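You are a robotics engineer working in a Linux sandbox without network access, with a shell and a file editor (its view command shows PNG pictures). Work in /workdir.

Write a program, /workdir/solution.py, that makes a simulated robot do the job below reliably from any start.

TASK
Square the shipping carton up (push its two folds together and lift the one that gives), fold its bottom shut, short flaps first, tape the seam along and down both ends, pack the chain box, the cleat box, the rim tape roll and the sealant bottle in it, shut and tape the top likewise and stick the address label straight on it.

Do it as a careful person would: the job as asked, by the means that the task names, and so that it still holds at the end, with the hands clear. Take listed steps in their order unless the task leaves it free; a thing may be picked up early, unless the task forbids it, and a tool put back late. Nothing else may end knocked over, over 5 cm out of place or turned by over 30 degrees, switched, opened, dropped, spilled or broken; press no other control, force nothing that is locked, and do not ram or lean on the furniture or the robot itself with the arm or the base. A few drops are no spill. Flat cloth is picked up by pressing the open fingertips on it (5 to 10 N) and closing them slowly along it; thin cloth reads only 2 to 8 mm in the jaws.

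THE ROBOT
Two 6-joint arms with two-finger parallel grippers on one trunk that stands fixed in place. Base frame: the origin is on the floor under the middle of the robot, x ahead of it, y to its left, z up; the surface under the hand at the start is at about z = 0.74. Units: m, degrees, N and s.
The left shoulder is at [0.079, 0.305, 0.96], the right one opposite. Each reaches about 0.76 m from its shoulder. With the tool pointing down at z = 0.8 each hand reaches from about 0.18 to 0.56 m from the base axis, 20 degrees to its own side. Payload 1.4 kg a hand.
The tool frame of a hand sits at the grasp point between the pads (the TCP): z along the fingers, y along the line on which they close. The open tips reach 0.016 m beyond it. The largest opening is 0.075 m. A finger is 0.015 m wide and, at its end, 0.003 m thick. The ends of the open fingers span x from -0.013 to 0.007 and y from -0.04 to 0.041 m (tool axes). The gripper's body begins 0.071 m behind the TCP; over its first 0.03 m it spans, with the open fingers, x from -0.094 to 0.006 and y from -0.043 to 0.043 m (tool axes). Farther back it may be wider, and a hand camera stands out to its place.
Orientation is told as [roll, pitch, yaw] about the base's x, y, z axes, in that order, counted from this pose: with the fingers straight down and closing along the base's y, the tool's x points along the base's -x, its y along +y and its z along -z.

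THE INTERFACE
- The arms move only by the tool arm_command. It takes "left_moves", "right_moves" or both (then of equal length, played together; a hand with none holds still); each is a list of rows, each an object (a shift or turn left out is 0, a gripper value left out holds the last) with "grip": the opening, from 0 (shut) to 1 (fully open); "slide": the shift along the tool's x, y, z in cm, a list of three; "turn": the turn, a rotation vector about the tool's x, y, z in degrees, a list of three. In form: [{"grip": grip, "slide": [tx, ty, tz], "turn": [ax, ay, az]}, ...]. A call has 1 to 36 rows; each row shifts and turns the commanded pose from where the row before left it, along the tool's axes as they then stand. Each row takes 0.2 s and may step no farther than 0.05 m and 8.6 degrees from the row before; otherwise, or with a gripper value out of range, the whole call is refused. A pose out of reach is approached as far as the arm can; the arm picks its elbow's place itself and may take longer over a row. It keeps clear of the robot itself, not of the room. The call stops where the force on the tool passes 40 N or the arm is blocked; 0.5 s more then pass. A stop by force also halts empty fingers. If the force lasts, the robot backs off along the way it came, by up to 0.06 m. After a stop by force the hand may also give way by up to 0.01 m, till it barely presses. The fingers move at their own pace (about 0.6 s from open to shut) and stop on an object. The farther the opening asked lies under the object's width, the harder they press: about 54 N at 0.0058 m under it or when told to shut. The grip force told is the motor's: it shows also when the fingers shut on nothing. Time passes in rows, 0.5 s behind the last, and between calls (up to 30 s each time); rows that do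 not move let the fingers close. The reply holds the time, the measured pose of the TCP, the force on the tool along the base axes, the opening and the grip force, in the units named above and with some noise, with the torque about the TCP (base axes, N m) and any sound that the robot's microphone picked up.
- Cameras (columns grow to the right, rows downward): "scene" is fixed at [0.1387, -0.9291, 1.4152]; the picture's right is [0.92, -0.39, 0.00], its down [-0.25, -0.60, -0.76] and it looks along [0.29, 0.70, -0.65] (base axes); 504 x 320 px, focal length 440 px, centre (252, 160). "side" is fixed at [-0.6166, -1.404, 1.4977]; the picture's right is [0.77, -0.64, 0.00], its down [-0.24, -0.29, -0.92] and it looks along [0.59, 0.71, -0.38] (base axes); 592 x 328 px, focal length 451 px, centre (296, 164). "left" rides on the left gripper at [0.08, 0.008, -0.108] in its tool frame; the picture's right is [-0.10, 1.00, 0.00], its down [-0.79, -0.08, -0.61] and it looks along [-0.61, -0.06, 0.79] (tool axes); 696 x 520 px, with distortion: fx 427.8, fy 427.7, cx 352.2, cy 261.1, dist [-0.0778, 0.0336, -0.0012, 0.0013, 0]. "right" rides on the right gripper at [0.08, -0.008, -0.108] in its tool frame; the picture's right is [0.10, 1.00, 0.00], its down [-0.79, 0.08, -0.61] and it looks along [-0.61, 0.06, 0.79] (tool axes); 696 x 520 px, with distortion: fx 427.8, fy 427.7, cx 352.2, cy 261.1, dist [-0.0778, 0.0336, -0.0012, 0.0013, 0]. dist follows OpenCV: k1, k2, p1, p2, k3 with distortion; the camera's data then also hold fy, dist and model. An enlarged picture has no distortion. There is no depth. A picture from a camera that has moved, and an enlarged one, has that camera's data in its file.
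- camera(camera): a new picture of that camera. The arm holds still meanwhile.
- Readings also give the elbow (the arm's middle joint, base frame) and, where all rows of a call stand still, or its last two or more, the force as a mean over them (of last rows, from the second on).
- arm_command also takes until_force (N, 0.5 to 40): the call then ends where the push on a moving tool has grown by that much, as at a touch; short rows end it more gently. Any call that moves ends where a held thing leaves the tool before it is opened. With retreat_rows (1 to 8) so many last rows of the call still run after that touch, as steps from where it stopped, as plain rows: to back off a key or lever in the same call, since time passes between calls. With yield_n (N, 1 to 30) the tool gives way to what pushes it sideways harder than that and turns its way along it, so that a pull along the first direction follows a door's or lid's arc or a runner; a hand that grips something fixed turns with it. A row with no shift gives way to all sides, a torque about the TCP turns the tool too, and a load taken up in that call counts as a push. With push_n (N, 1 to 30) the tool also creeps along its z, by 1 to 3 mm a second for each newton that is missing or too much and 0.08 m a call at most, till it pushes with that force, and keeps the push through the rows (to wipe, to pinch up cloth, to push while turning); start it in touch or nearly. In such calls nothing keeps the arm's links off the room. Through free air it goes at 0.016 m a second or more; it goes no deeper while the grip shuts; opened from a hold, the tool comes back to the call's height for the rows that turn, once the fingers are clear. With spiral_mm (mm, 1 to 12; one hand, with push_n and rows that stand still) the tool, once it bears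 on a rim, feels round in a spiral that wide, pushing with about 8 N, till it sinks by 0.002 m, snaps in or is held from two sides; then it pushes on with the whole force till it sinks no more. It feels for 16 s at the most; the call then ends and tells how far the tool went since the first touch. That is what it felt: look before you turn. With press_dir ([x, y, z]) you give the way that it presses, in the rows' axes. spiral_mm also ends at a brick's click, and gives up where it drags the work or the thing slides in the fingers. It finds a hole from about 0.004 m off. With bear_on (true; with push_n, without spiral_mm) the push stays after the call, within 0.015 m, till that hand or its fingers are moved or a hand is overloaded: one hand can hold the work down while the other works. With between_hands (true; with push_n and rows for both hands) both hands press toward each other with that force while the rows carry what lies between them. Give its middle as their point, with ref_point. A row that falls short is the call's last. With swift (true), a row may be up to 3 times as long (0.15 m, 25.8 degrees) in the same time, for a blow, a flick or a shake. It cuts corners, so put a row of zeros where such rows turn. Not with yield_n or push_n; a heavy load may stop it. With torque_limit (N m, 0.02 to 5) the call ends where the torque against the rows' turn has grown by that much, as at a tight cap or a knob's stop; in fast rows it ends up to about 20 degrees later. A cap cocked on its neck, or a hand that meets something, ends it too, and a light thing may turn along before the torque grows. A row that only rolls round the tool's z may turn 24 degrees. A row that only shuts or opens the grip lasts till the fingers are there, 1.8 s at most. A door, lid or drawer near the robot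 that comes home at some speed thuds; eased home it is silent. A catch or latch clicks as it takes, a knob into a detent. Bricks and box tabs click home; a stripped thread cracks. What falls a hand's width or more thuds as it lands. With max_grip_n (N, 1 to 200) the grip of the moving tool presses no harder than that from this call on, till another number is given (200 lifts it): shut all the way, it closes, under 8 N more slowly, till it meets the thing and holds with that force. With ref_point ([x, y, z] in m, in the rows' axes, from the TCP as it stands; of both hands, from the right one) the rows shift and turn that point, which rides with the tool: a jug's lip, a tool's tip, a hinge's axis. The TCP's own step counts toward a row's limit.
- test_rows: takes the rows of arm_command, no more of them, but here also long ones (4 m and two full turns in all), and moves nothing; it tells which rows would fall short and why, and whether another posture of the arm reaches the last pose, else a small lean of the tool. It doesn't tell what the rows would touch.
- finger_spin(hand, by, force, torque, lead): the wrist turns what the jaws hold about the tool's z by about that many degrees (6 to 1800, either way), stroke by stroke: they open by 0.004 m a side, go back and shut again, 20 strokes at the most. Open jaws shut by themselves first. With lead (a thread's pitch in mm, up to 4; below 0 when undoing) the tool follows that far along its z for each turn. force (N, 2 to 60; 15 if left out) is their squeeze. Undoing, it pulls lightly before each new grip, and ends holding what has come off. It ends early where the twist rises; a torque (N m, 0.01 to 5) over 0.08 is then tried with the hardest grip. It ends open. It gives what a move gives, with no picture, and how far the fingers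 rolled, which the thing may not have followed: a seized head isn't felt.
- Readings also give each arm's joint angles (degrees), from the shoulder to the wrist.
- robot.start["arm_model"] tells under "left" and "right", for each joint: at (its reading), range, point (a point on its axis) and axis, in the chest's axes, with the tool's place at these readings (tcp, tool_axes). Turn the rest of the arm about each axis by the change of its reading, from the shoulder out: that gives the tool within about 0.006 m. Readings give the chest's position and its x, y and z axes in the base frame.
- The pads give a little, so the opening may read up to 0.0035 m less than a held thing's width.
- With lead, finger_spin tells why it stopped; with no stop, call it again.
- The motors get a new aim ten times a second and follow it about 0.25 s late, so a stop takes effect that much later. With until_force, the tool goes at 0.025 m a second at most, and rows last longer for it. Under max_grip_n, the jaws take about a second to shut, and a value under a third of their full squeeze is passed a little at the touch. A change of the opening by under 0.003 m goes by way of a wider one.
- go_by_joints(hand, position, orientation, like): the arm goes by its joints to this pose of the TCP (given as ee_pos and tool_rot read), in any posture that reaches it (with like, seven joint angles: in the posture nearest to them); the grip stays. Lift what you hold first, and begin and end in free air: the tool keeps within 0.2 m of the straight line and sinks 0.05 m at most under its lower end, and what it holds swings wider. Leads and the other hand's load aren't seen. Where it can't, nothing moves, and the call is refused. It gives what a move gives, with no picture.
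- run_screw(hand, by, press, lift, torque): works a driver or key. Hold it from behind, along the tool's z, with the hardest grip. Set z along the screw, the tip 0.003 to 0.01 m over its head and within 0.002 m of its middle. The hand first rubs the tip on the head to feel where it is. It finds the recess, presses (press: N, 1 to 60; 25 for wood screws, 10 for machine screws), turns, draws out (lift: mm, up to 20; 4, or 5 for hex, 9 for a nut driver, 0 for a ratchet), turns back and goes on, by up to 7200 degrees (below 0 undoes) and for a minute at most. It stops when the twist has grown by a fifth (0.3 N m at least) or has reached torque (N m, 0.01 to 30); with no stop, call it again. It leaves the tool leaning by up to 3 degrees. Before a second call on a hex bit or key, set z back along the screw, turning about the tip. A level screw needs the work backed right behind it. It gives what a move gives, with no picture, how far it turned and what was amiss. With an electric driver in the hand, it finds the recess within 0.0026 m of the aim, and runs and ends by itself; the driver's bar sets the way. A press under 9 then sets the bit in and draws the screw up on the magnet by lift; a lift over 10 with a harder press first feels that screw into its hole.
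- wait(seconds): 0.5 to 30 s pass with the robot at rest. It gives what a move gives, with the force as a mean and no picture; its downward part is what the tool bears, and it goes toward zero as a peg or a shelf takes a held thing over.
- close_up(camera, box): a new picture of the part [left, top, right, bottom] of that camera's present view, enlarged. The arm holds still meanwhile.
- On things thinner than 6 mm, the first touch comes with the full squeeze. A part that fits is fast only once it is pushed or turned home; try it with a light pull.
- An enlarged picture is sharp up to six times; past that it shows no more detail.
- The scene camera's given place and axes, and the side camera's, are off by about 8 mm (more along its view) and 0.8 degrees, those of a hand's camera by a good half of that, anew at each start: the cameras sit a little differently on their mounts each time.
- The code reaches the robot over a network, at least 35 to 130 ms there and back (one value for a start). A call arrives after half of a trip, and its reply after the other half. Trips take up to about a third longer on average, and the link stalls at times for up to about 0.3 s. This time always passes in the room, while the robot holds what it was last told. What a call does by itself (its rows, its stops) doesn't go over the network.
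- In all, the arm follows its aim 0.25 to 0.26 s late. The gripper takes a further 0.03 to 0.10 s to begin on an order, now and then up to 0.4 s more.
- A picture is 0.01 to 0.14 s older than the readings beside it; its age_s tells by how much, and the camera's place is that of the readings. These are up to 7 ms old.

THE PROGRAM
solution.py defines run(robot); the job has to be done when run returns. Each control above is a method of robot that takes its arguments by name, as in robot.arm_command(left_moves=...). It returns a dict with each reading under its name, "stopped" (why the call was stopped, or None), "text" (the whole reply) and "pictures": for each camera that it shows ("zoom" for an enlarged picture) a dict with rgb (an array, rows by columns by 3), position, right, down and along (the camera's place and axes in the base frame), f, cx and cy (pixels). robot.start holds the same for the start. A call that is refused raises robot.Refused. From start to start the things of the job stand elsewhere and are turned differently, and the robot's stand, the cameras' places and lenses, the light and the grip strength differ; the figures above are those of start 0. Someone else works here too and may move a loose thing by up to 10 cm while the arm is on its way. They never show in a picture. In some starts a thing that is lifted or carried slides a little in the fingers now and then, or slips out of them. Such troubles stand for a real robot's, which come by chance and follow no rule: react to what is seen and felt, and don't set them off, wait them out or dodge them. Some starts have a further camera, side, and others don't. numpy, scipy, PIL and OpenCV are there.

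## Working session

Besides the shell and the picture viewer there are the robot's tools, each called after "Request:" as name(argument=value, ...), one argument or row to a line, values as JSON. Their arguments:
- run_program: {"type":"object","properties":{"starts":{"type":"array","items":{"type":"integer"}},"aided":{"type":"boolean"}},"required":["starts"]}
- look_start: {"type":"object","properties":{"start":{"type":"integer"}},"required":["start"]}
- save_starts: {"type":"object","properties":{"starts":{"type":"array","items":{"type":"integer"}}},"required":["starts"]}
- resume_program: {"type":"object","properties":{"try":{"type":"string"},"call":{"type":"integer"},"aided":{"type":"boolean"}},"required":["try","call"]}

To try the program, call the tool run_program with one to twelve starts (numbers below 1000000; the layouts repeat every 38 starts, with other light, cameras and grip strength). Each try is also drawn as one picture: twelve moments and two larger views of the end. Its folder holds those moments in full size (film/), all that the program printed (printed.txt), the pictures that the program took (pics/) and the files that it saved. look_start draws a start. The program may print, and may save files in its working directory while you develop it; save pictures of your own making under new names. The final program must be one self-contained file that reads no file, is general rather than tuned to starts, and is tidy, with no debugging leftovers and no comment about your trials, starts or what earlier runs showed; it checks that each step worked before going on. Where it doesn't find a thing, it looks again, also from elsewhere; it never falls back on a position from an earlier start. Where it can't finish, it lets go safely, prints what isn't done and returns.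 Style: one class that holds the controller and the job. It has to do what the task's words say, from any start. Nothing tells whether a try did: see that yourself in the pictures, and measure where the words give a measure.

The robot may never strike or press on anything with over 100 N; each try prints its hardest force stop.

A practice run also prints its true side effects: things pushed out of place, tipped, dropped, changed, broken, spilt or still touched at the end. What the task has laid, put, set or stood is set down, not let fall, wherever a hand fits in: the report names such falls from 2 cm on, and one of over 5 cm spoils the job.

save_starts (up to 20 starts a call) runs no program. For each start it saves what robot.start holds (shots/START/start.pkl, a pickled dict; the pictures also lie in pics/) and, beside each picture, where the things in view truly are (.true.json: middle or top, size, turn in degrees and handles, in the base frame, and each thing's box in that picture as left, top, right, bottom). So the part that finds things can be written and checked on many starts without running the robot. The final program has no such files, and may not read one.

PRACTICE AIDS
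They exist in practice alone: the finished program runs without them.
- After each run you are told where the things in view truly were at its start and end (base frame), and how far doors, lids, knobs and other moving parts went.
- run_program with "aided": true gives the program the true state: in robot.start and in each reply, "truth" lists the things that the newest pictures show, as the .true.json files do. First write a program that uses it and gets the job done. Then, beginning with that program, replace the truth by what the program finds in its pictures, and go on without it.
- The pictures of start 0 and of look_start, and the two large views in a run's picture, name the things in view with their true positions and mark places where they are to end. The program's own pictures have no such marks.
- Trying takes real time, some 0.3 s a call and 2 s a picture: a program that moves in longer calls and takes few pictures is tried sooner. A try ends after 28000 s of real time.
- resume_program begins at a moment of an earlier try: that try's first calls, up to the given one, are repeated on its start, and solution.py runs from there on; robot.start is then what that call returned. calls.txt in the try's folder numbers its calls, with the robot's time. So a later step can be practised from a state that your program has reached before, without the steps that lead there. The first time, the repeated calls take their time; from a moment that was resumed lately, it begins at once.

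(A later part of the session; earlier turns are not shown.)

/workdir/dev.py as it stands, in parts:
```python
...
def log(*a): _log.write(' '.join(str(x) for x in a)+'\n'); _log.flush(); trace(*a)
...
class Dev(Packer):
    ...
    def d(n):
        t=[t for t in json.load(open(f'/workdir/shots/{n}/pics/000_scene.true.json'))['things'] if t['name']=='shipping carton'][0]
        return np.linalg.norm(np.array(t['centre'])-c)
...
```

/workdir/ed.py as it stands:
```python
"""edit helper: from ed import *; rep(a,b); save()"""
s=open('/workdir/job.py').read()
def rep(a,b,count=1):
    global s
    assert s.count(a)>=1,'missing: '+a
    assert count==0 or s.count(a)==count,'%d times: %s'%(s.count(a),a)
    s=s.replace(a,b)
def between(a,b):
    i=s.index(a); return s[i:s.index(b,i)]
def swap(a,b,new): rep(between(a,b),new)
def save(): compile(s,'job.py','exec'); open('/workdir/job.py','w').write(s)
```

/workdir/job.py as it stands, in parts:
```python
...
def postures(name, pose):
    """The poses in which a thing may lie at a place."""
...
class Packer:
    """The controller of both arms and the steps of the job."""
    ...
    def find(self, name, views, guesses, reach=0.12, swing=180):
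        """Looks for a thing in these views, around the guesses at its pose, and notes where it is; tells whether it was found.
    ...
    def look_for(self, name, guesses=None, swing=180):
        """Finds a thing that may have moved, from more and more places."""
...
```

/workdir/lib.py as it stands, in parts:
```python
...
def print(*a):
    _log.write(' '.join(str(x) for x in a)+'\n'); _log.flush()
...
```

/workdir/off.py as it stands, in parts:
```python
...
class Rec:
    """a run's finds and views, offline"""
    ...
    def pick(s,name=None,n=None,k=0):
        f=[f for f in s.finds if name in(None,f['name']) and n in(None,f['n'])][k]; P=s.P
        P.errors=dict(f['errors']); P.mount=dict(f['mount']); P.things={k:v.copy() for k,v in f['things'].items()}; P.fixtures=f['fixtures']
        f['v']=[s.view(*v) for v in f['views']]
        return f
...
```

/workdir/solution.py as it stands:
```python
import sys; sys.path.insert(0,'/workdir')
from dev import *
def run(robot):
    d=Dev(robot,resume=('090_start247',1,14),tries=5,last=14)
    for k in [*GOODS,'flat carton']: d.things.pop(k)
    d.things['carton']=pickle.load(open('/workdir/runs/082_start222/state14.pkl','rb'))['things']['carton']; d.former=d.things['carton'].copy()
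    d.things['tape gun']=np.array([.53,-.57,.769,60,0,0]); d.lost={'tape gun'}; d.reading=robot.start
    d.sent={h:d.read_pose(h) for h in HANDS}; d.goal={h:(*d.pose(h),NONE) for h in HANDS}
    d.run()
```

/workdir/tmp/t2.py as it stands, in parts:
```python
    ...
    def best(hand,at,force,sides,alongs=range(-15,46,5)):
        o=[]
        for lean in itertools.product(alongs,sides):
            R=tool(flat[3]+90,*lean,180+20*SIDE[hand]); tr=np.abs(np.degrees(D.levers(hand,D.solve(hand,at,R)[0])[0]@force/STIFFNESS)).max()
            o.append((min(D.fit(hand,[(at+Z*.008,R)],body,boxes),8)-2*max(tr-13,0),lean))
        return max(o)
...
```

Request:
resume_program(
  try="088_start247",
  call=868,
  aided=true,
)

```text
start 247: the program ran to its end; ended at 2235 s after 169 calls; force stops 0; side effects: none; picture: runs/091_start247/film.png
truly, at the start (base frame, m): shipping carton middle [0.499, -0.289, 0.742], turned -107.0 degrees; chain box middle [0.523, 0.035, 0.754], turned 71.0 degrees; shipping carton inside top [0.454, -0.275, 0.818], turned -107.0 degrees; cleat box middle [0.376, 0.085, 0.753], turned 51.0 degrees; rim tape roll middle [0.374, -0.067, 0.753], turned 24.0 degrees; sealant bottle middle [0.499, -0.065, 0.777], turned 111.0 degrees; address label middle [0.658, 0.0, 0.815], turned -94.0 degrees; shipping carton back bottom flap middle [0.369, -0.406, 0.751], turned to 0.0 degrees (shut 90.0, open 0.0); shipping carton front bottom flap middle [0.411, -0.263, 0.742], turned to 0.0 degrees (shut 90.0, open 0.0); shipping carton left bottom flap middle [0.424, -0.235, 0.748], turned to 0.0 degrees (shut 90.0, open 0.0); shipping carton right bottom flap middle [0.364, -0.436, 0.744], turned to -0.0 degrees (shut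 90.0, open 0.0); shipping carton back wall middle [0.456, -0.432, 0.751], turned to 178.0 degrees (shut 90.0, open 0.0); shipping carton left wall middle [0.507, -0.26, 0.748], turned to 2.0 degrees (shut 90.0, open 0.0); shipping carton right wall middle [0.447, -0.462, 0.744], turned to 2.0 degrees (shut 90.0, open 0.0); pad board middle [0.5, 0.515, 0.752], turned -90.0 degrees; shipping carton back top flap middle [0.544, -0.459, 0.751], turned to 0.0 degrees (shut 90.0, open 0.0)
truly, at the end (base frame, m): shipping carton middle [0.471, -0.106, 0.795], turned -46.0 degrees; chain box middle [0.456, -0.184, 0.761], turned 137.0 degrees; shipping carton inside top [0.416, -0.159, 0.748], turned -46.0 degrees; cleat box middle [0.386, -0.105, 0.76], turned -62.0 degrees; rim tape roll middle [0.427, -0.157, 0.788], turned -96.0 degrees; sealant bottle middle [0.387, -0.2, 0.78], turned 99.0 degrees; address label middle [0.658, 0.0, 0.815], turned -94.0 degrees
truly, parts that move: shipping carton back bottom flap turns from 90 (shut) to 0 (open) degrees: 0 at the start, -21.9 to 90.4 on the way, 90 at the end; shipping carton front bottom flap turns from 90 (shut) to 0 (open) degrees: 0 at the start, -0.2 to 90.4 on the way, 90 at the end; shipping carton left bottom flap turns from 90 (shut) to 0 (open) degrees: 0 at the start, 0 to 154 on the way, 89.7 at the end; shipping carton right bottom flap turns from 90 (shut) to 0 (open) degrees: -0 at the start, -0 to 153 on the way, 89.7 at the end; shipping carton back wall turns from 90 (shut) to 0 (open) degrees: 178 at the start, 45 to 178 on the way, 92.6 at the end; shipping carton left wall turns from 90 (shut) to 0 (open) degrees: 2 at the start, 2 to 135 on the way, 87.4 at the end; shipping carton right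 wall turns from 90 (shut) to 0 (open) degrees: 2 at the start, 2 to 135 on the way, 87.4 at the end; shipping carton back top flap turns from 90 (shut) to 0 (open) degrees: 0 at the start, 0 to 90.4 on the way, 90 at the end
```

```bash
cd /workdir; cut -c1-200 runs/091_start247/log.txt; grep -n "put:\|take:" runs/091_start247/trace.txt | cut -c1-150 | head -30
```

```text
resumed 100.4 1879.6
== 14 tape the top [call 38, t 1880, real 0, cpu 2]
   [46] found carton 4v 0.96/612 u0.3 [413 -159 741] 134 [-3 1 92 92 53 53] err [0 1 -1] 0.1
   [51] MISSED tape gun 3v 0.17/211 u1.2 [415 -649 769] 62  err [49 4 2] -35.5 tilt 175
   [53] MISSED tape gun 4v 0.33/167 u1.0 [374 -656 769] 75  err [8 -4 2] -22.2 tilt 175
   [53] MISSED tape gun 2v 0.26/94 u1.1 [376 -658 769] 74  err [10 -5 2] -22.6 tilt 175
   [57] found tape gun 7v 0.70/143 u1.0 [370 -658 767] 98  err [4 -6 0] 0.8 tilt 175
   take right tape gun [366, -750, 757] open 75 worth 32.3
   [59] glance tape gun 1v 0.63/57 u2.5 [370 -659 767] 96  err [4 -7 0] -1.0 tilt 175
   [59] glance tape gun 1v 0.73/59 u2.5 [370 -657 767] 96  err [5 -5 0] -1.5 tilt 175
   [59] glance tape gun 1v 0.80/54 u3.1 [373 -651 767] 94  err [7 2 0] -2.8 tilt 175
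   [59] glance tape gun 1v 0.92/38 u2.9 [365 -646 767] 98  err [-1 6 0] 0.7 tilt 175
   [59] glance tape gun 1v 0.65/54 u3.1 [363 -662 767] 100  err [-2 -9 0] 2.8 tilt 175
   [59] glance tape gun 1v 0.67/60 u1.7 [365 -670 767] 100  err [-1 -17 0] 2.8 tilt 175
   [59] glance tape gun 1v 0.63/60 u2.5 [369 -661 767] 97  err [3 -9 0] -0.5 tilt 175
   put right tape gun [578, -566, 824]
   [76] found tape gun 3v 0.90/122 u1.0 [529 -530 790] 170  err [6 1 -1] -0.2 tilt 90
   take right tape gun [490, -523, 813] open 75 worth 0.0
   [78] glance tape gun 1v 0.96/25 u1.8 [534 -533 790] 170  err [11 -2 -1] -0.0 tilt 90
   [78] glance tape gun 1v 0.62/26 u4.9 [519 -532 790] 171  err [-4 -1 -1] 0.7 tilt 90
   [78] glance tape gun 1v 0.96/26 u1.8 [533 -534 790] 171  err [10 -3 -1] 0.7 tilt 90
   [78] glance tape gun 1v 0.96/24 u1.8 [535 -534 790] 170  err [12 -3 -1] 0.3 tilt 90
   [78] glance tape gun 1v 0.96/24 u1.8 [535 -532 790] 169  err [12 -1 -1] -0.7 tilt 90
   put right tape gun [383, -442, 812]
   [94] found tape gun 3v 0.90/252 u0.4 [444 -402 769] 146  err [2 -1 0] -0.1
   take right tape gun [516, -431, 754] open 75 worth 26.7
   [96] glance tape gun 1v 1.00/86 u0.5 [446 -404 769] 146  err [4 -3 0] 0.3
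   [96] glance tape gun 1v 1.00/86 u0.5 [446 -404 769] 146  err [4 -3 0] 0.1
   [96] glance tape gun 1v 0.92/76 u2.0 [441 -402 769] 146  err [-1 0 0] 0.3
   [96] glance tape gun 1v 0.90/77 u2.5 [440 -401 769] 147  err [-2 1 0] 0.5
   [96] glance tape gun 1v 1.00/87 u0.5 [446 -404 769] 146  err [4 -3 0] 0.4
   [96] glance tape gun 1v 1.00/86 u0.5 [446 -404 769] 146  err [4 -3 0] 0.3
   [96] glance tape gun 1v 1.00/86 u0.5 [446 -404 769] 146  err [4 -3 0] 0.2
   put right tape gun [368, -532, 754]
   [115] found tape gun 3v 0.93/318 u0.3 [420 -470 770] 39  err [1 1 1] 0.5
   take right tape gun [380, -525, 753] open 75 worth 25.6
   [117] glance tape gun 1v 1.00/93 u0.6 [421 -470 770] 40  err [2 0 1] 0.6
   [117] glance tape gun 1v 1.00/93 u0.6 [421 -470 770] 40  err [2 0 1] 0.5
   [117] glance tape gun 1v 1.00/93 u0.6 [421 -470 770] 40  err [2 1 1] 0.6
   [117] glance tape gun 1v 0.91/93 u0.9 [422 -469 770] 40  err [3 1 1] 0.6
   [117] glance tape gun 1v 0.79/91 u3.9 [412 -477 770] 40  err [-6 -6 1] 0.7
   [117] glance tape gun 1v 0.79/91 u3.9 [412 -477 770] 40  err [-6 -6 1] 0.6
   [132] sight match 0.89 seen [4, 41] off [-4, -2] edge -6 slit 0.21 at -4
   put right tape gun [443, -703, 753]
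   [190] found carton 4v 0.92/695 u0.3 [410 -161 741] 134 [-3 -2 92 92 87 88] err [-2 1 -1] 0.1
   tape ################
   [203] found tape gun 3v 0.96/219 u0.5 [503 -671 769] 15  err [3 0 0] 0.1
        bT=90 rT=93 bW=93 rW=87 ([471, -106, 795], -46.0, 90)
== end call 203
The carton is packed, taped and labelled.
finished t 2235 real 405 cpu 21 mem 137
9:   [58] take:690 |r [360 -713 831] e[0 -3 5] a1 F[0 0 -1] w75
17:   [60] take:694 |r [359 -723 792] e[1 -2 6] a1 F[0 -1 -2] w75
18:   [61] take:695 |r [359 -722 787] e[1 -1 1] a1 F[0 -1 -1] w75
19:   [62] take:696 |r [359 -737 754] e[-1 1 -2] a1 F[0 0 -1] w75
20:   [64] take:707 |r [356 -738 824] e[-5 0 -2] a1 F[1 0 0] w22
22:   [65] put:719 |r [580 -568 896] e[2 -2 12] a1 F[0 0 0] w22
23:   [66] put:720 |r [578 -566 886] e[0 0 2] a1 F[0 0 -1] w22
24:   [67] put:722 |r [576 -567 836] e[-2 -1 -3] a2 F[0 1 0] w22
25:   [68] put:727 |r [578 -566 838] e[0 -1 -1] a1 F[0 1 0] w22
26:   [69] put:728 |r [577 -566 826] e[-1 0 2] a1 F[0 1 0] w22
27:   [70] put:730 |r [577 -566 824] e[-1 0 0] a1 F[0 1 0] w62
28:   [71] put:731 |r [551 -498 843] e[1 -5 2] a0 F[-1 2 0] w62
31:   [77] take:690 |r [480 -526 898] e[1 -6 6] a1 F[1 0 -2] w75
37:   [79] take:694 |r [491 -530 853] e[0 -5 7] a1 F[1 0 -2] w75
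38:   [80] take:695 |r [491 -526 847] e[1 -1 0] a1 F[0 0 -2] w75
39:   [81] take:696 |r [495 -526 814] e[0 0 1] a1 F[0 0 -2] w75
40:   [83] take:707 |r [497 -527 892] e[2 -1 9] a1 F[0 0 -2] w54
42:   [84] put:719 |r [383 -447 876] e[0 -5 4] a1 F[1 1 0] w54
43:   [85] put:720 |r [383 -443 873] e[0 0 1] a1 F[1 1 0] w54
44:   [86] put:722 |r [384 -442 832] e[1 0 4] a1 F[0 0 -1] w54
45:   [87] put:727 |r [382 -442 828] e[-1 1 1] a1 F[1 0 -1] w54
46:   [88] put:728 |r [384 -442 814] e[1 1 2] a1 F[0 0 -2] w54
47:   [89] put:730 |r [386 -438 808] e[3 4 -4] a3 F[0 0 0] w75
48:   [90] put:731 |r [391 -390 872] e[0 -2 1] a1 F[1 0 1] w75
51:   [95] take:690 |r [505 -426 839] e[1 -3 6] a0 F[1 0 -2] w75
59:   [97] take:694 |r [515 -431 794] e[1 -2 7] a1 F[0 0 -2] w75
60:   [98] take:695 |r [514 -430 788] e[1 -1 1] a1 F[0 0 -2] w75
61:   [99] take:696 |r [519 -432 754] e[1 0 0] a0 F[0 0 -2] w75
62:   [101] take:707 |r [518 -434 825] e[0 -2 2] a0 F[1 0 -1] w22
64:   [102] put:719 |r [369 -534 816] e[1 -2 3] a0 F[0 0 -1] w22
```

View /workdir/runs/091_start247/film.png

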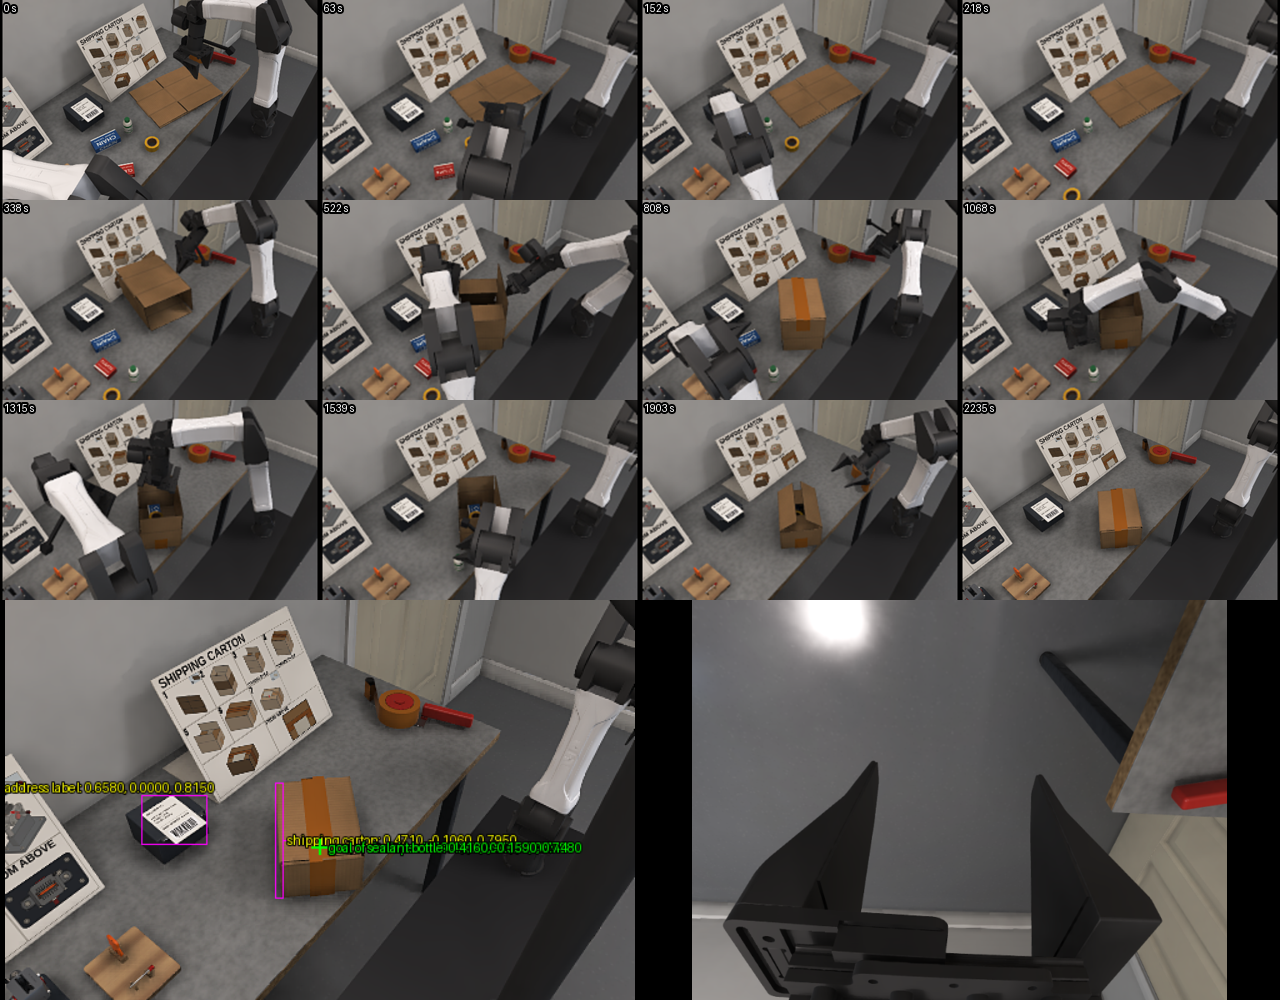

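```bash
cd /workdir && cp job.py solution.py && cp job.py tmp/job_092.py
cat > tmp/up5.py <<'E'
from off import *
import re
jobs=[]
for f in sorted(glob.glob('/workdir/runs/08[2-7]_*/log.txt')):
    for l in open(f):
        m=re.match(r'\s+\[(\d+)\] found tape gun (\d+)v ([\d.]+)/',l)
        if m and int(m[2])<12: jobs.append((float(m[3]),f.split('/')[-2],int(m[1])))
jobs.sort(); k=int(sys.argv[1])
if k==0: print(len(jobs),[j[0] for j in jobs[:16]])
t0=time.time()
for share,run,n in jobs[k:20:2]:
    if time.time()-t0>70: break
    try: R=Rec(run); f=R.pick('tape gun',n)
    except Exception as e: print(run,n,'skip',type(e).__name__); continue
    P=R.P; out=[]
    for g in postures('tape gun',f['guesses'][0]):
        fits=[]; orig=Packer.refine
        P.refine=lambda *a,**kw:(fits.append(orig(P,*a,**kw)),fits[-1])[1]
        if g[5] in(f['guesses'][0][5],180): P.find('tape gun',f['v'],[g],*f['args']); out.append('%d:%.2f'%(g[5],max(x.worth for x in fits)))
    print(run,n,share,out)
E
for k in 0 1; do timeout 120 ./py tmp/up5.py $k & done; wait; awk 'length>150' job.py | wc -l; python3 -m pyflakes job.py 2>&1 | head
```

```text
88 [0.88, 0.88, 0.9, 0.9, 0.91, 0.91, 0.91, 0.92, 0.92, 0.92, 0.92, 0.92, 0.93, 0.93, 0.93, 0.93]
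082_start221 276 0.88 ['0:0.89', '180:0.64']
082_start218 1131 0.9 ['0:0.90', '180:0.44']
082_start217 325 0.91 ['0:0.92', '180:0.67']
082_start220 933 0.91 ['0:0.92', '180:0.47']
082_start220 844 0.92 ['0:0.93', '180:0.59']
085_start214 422 0.92 ['0:0.22', '180:0.51']
082_start202 944 0.93 ['0:0.89', '180:0.17']
085_start214 378 0.93 ['0:0.24', '180:0.37']
082_start202 424 0.94 ['0:0.95', '180:0.46']
082_start217 876 0.94 ['0:0.97', '180:0.53']
087_start232 296 0.88 ['0:0.88', '180:0.61']
082_start220 483 0.9 ['0:0.90', '180:0.59']
082_start217 961 0.91 ['0:0.92', '180:0.56']
082_start217 413 0.92 ['0:0.92', '180:0.56']
082_start221 761 0.92 ['0:0.93', '180:0.72']
085_start214 440 0.92 ['0:0.30', '180:0.47']
082_start219 826 0.93 ['0:0.92', '180:0.20']
085_start214 453 0.93 ['0:0.19', '180:0.42']
082_start213 754 0.94 ['0:0.94', '180:0.60']
082_start219 291 0.94 ['0:0.92', '180:0.16']
3
python3.13: No module named pyflakes
```

```bash
cd /workdir && awk 'length>150 {print NR": "length": "$0}' job.py; awk '{print length}' job.py | sort -n | tail -8 | tr '\n' ' '; diff tmp/job_088.py job.py | grep '^>' | head -70
```

```text
215: 152:                   [[-0.04, y + s * 0.012, -0.05, 0.012]], [[x, y + s * 0.002, z, 0.002] for x, z in ((0.003, 0.014), (-0.009, 0.014), (-0.017, 0.008))]]
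352: 161:         boxes += [(np.array([x, y, 0]), np.eye(3), np.array(half)) for x, y, *half in ((-0.08, -0.017, 0.075, 0.011, 0.018), (0.11, -0.03, 0.045, 0.035, 0.029))]
1294: 156:             flat = self.look_for('flat carton', [np.r_[known[:6], angle] for angle in sorted((2, 12, 25, 45, 65, 87), key=lambda a: abs(a - known[6]))], 30)
146 148 148 149 149 152 156 161 > # The height, pitch and roll at which it can lie: on its plate, on the rim of its roll, on its roller or upturned.
> GUN_POSTURES = ((0.029, 0, 0), (0.05, -21.6, -90), (0.046, -6.8, 90), (0.027, 0, 180))
> def gun_shape(upturned=False):
>     """The handle and the hub of the roll are red; upturned, the plate hides most of the hub."""
>     roll = drum(0.055, (-0.025, 0.024), 0.0364, 0.01)
>     if not upturned:
>         return [block((-0.151, -0.023), (-0.0275, -0.0075), (-0.014, 0.016)), drum(0.0354, (0.024, 0.026), 0.0364, 0.01)], [roll]
>     hub = drum(0.0354, (-0.025, -0.024), 0.0364, 0.01)
>     plate = np.array([[x, y, -0.028] for x, y in ((-0.041, -0.029), (-0.041, 0.027), (0.062, 0.027), (0.146, -0.047), (0.138, -0.056))])
>     return [block((-0.151, -0.041), (-0.0275, -0.0075), (-0.014, 0.016)), hub[hub[:, 1] > 0.027]], [roll, plate]
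> 
> 
>     'rim tape roll': ('yellow', lambda: ([drum(0.0275, (-0.0135, 0.0135))], [])), 'tape gun': ('red', gun_shape),
>     painted, plain = gun_shape(pose[5] == 180) if name == 'tape gun' else SHAPES[name][1](*pose[6:])
>         """Looks for a thing in these views, around the guesses at its pose, and notes where it is; tells whether it was found.
>         Of a lost thing, the likeliest pose is noted even so, for the next search to start from."""
>         found = best.share >= 0.55 and best.unsure <= 0.003
>         if found or name in self.lost and best.share > 0.4:
>             self.things[name] = best.pose
>         if found:
>             self.lost.discard(name)
>         return found
>     def handle_grasp(self, pose, style):
>         """The best grasp in this style, and its worth; the less it has to turn the gun, the better."""
>         return max(((min(grasp.worth, 3) - (abs(twist) + 2 * abs(cant)) / 40, grasp) for twist in (0, -25, 25)
>                     for cant in (0, -15, 15, -30, 30) for grasp in [self.gun_grasp(pose, *style, twist, cant)]), key=lambda pair: pair[0])
> 
>                     yield worth - abs(cant) / 16 - abs(lean) / 60 - behind * 40 - abs(yaw - 40) / 60, grasp, (point, axes), self.gun_yard(yaw)
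> 
>     def rollings(self, upturned):
>         """Ways to take the upturned gun by its handle, behind the plate, and to stand it on the rim of its roll beyond the yard."""
>         held, body, others = GUN_GRASP - X * 0.01, hand_balls(SPAN), self.obstacles('tape gun')
>         handle = upturned + np.r_[axes_of(upturned) @ held - turn(Z, upturned[3]) @ GUN_GRASP, NONE]
>         for style in GUN_STYLES:
>             (worth, grasp), hold = self.handle_grasp(handle, style), turn(X, 180) @ tool(*style, 0, 0)
>             grasp.cargo = np.c_[(GUN_BALLS[:, :3] - held) @ hold, GUN_BALLS[:, 3]]
>             for out, yaw, pitch, short in itertools.product((0.05, 0.1), range(-180, 180, 10), (0, 10), (6, 14)) if grasp.worth > -1 else []:
>                 standing = postures('tape gun', self.gun_yard(yaw) + np.r_[heading(-40) * out, NONE])[1]
>                 tipped = axes_of(np.r_[NONE, yaw, pitch, standing[5] - short])
>                 roll, axes = np.r_[(standing[:3] + tipped @ GUN_BALLS[3, :3])[:2], TABLE + 0.056 + 0.025 * sin(short)], tipped @ hold
>                 point = roll + tipped @ (held - GUN_BALLS[3, :3]) + axes @ TIP
>                 room = self.fit('right', [(point + by, axes) for by in (NONE, Z * 0.06, -axes[:, 2] * 0.08)], body, others)
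>                 if room > 0 and self.fit('right', [(point + Z * 0.04, axes)], np.vstack([body, grasp.cargo]), others) > 0:
>                     yield worth + min(room, 15) / 5 - (pitch + short) / 10 - out * 10, grasp, (point, axes), standing
>             worth, grasp = self.handle_grasp(lying, style)
>                     yield worth + min(there.worth, 3) / 3 - cost, grasp, there.pose, pose
>         options = list({0: self.carryings, 180: self.rollings}.get(pose[5], self.topplings)(pose))
>             _, grasp, home, laid = max(options, key=lambda option: option[0])
>             self.things['tape gun'] = laid.copy()
>         for _ in range(6):
>         for _ in range(6):
```

```bash
cd /workdir && cat > e1.py <<'E'
from ed import *
rep("""[[-0.04, y + s * 0.012, -0.05, 0.012]], [[x, y + s * 0.002""","""[[-0.04, y + s * 0.012, -0.05, 0.012]],
                  [[x, y + s * 0.002""")
rep("""np.eye(3), np.array(half)) for x, y, *half in ((-0.08""","""np.eye(3), np.array(half))
                  for x, y, *half in ((-0.08""")
rep("""            flat = self.look_for('flat carton', [np.r_[known[:6], angle] for angle in sorted((2, 12, 25, 45, 65, 87), key=lambda a: abs(a - known[6]))], 30)""",
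"""            angles = sorted((2, 12, 25, 45, 65, 87), key=lambda angle: abs(angle - known[6]))
            flat = self.look_for('flat carton', [np.r_[known[:6], angle] for angle in angles], 30)""")
rep("""        Of a lost thing, the likeliest pose is noted even so, for the next search to start from.""","""        A dropped gun may tumble far, so its likeliest pose is noted even so, for the next search to start from.""")
rep("""        if found or name in self.lost and best.share > 0.4:""","""        if found or (name == 'tape gun' and name in self.lost and best.share > 0.4):""")
save()
E
python3 e1.py; sed -n '/^    def square/,/^    def stand_up/p' job.py; ./py tmp/dry.py 15 24 2>&1 | tail -2; cp job.py solution.py; cp job.py tmp/job_092.py
```

```text
    def square(self):
        for _ in range(6):
            known = self.things['flat carton']
            angles = sorted((2, 12, 25, 45, 65, 87), key=lambda angle: abs(angle - known[6]))
            flat = self.look_for('flat carton', [np.r_[known[:6], angle] for angle in angles], 30)
            if flat[6] > 81:
                break
            by = self.clear()
            if by:
                self.nudge(flat, by)
            else:
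                self.open_up(flat)
        else:
            raise Trouble('the carton does not stay square')
        del self.things['flat carton']
        self.things['carton'] = np.r_[flat[:3] + axes_of(flat) @ [SHORT * cos(flat[6]), WALL / 2 + FLAP, SHORT + BOARD / 2],
                                      flat[3] + 180, 0, -90, FLAP, 90 - flat[6], np.zeros(5)]
        self.former = self.things['carton'].copy()

    def stand_up(self, lying):
24 40s cpu 1354s sim lri(0.24,0.02) lse(0.24,0.12) lcl(0.31,0.28) nudge+0.03 rta0 lch(0.35,0.12) rch lcl(0.33,0.06) rcl rri rse rta0 | 
```

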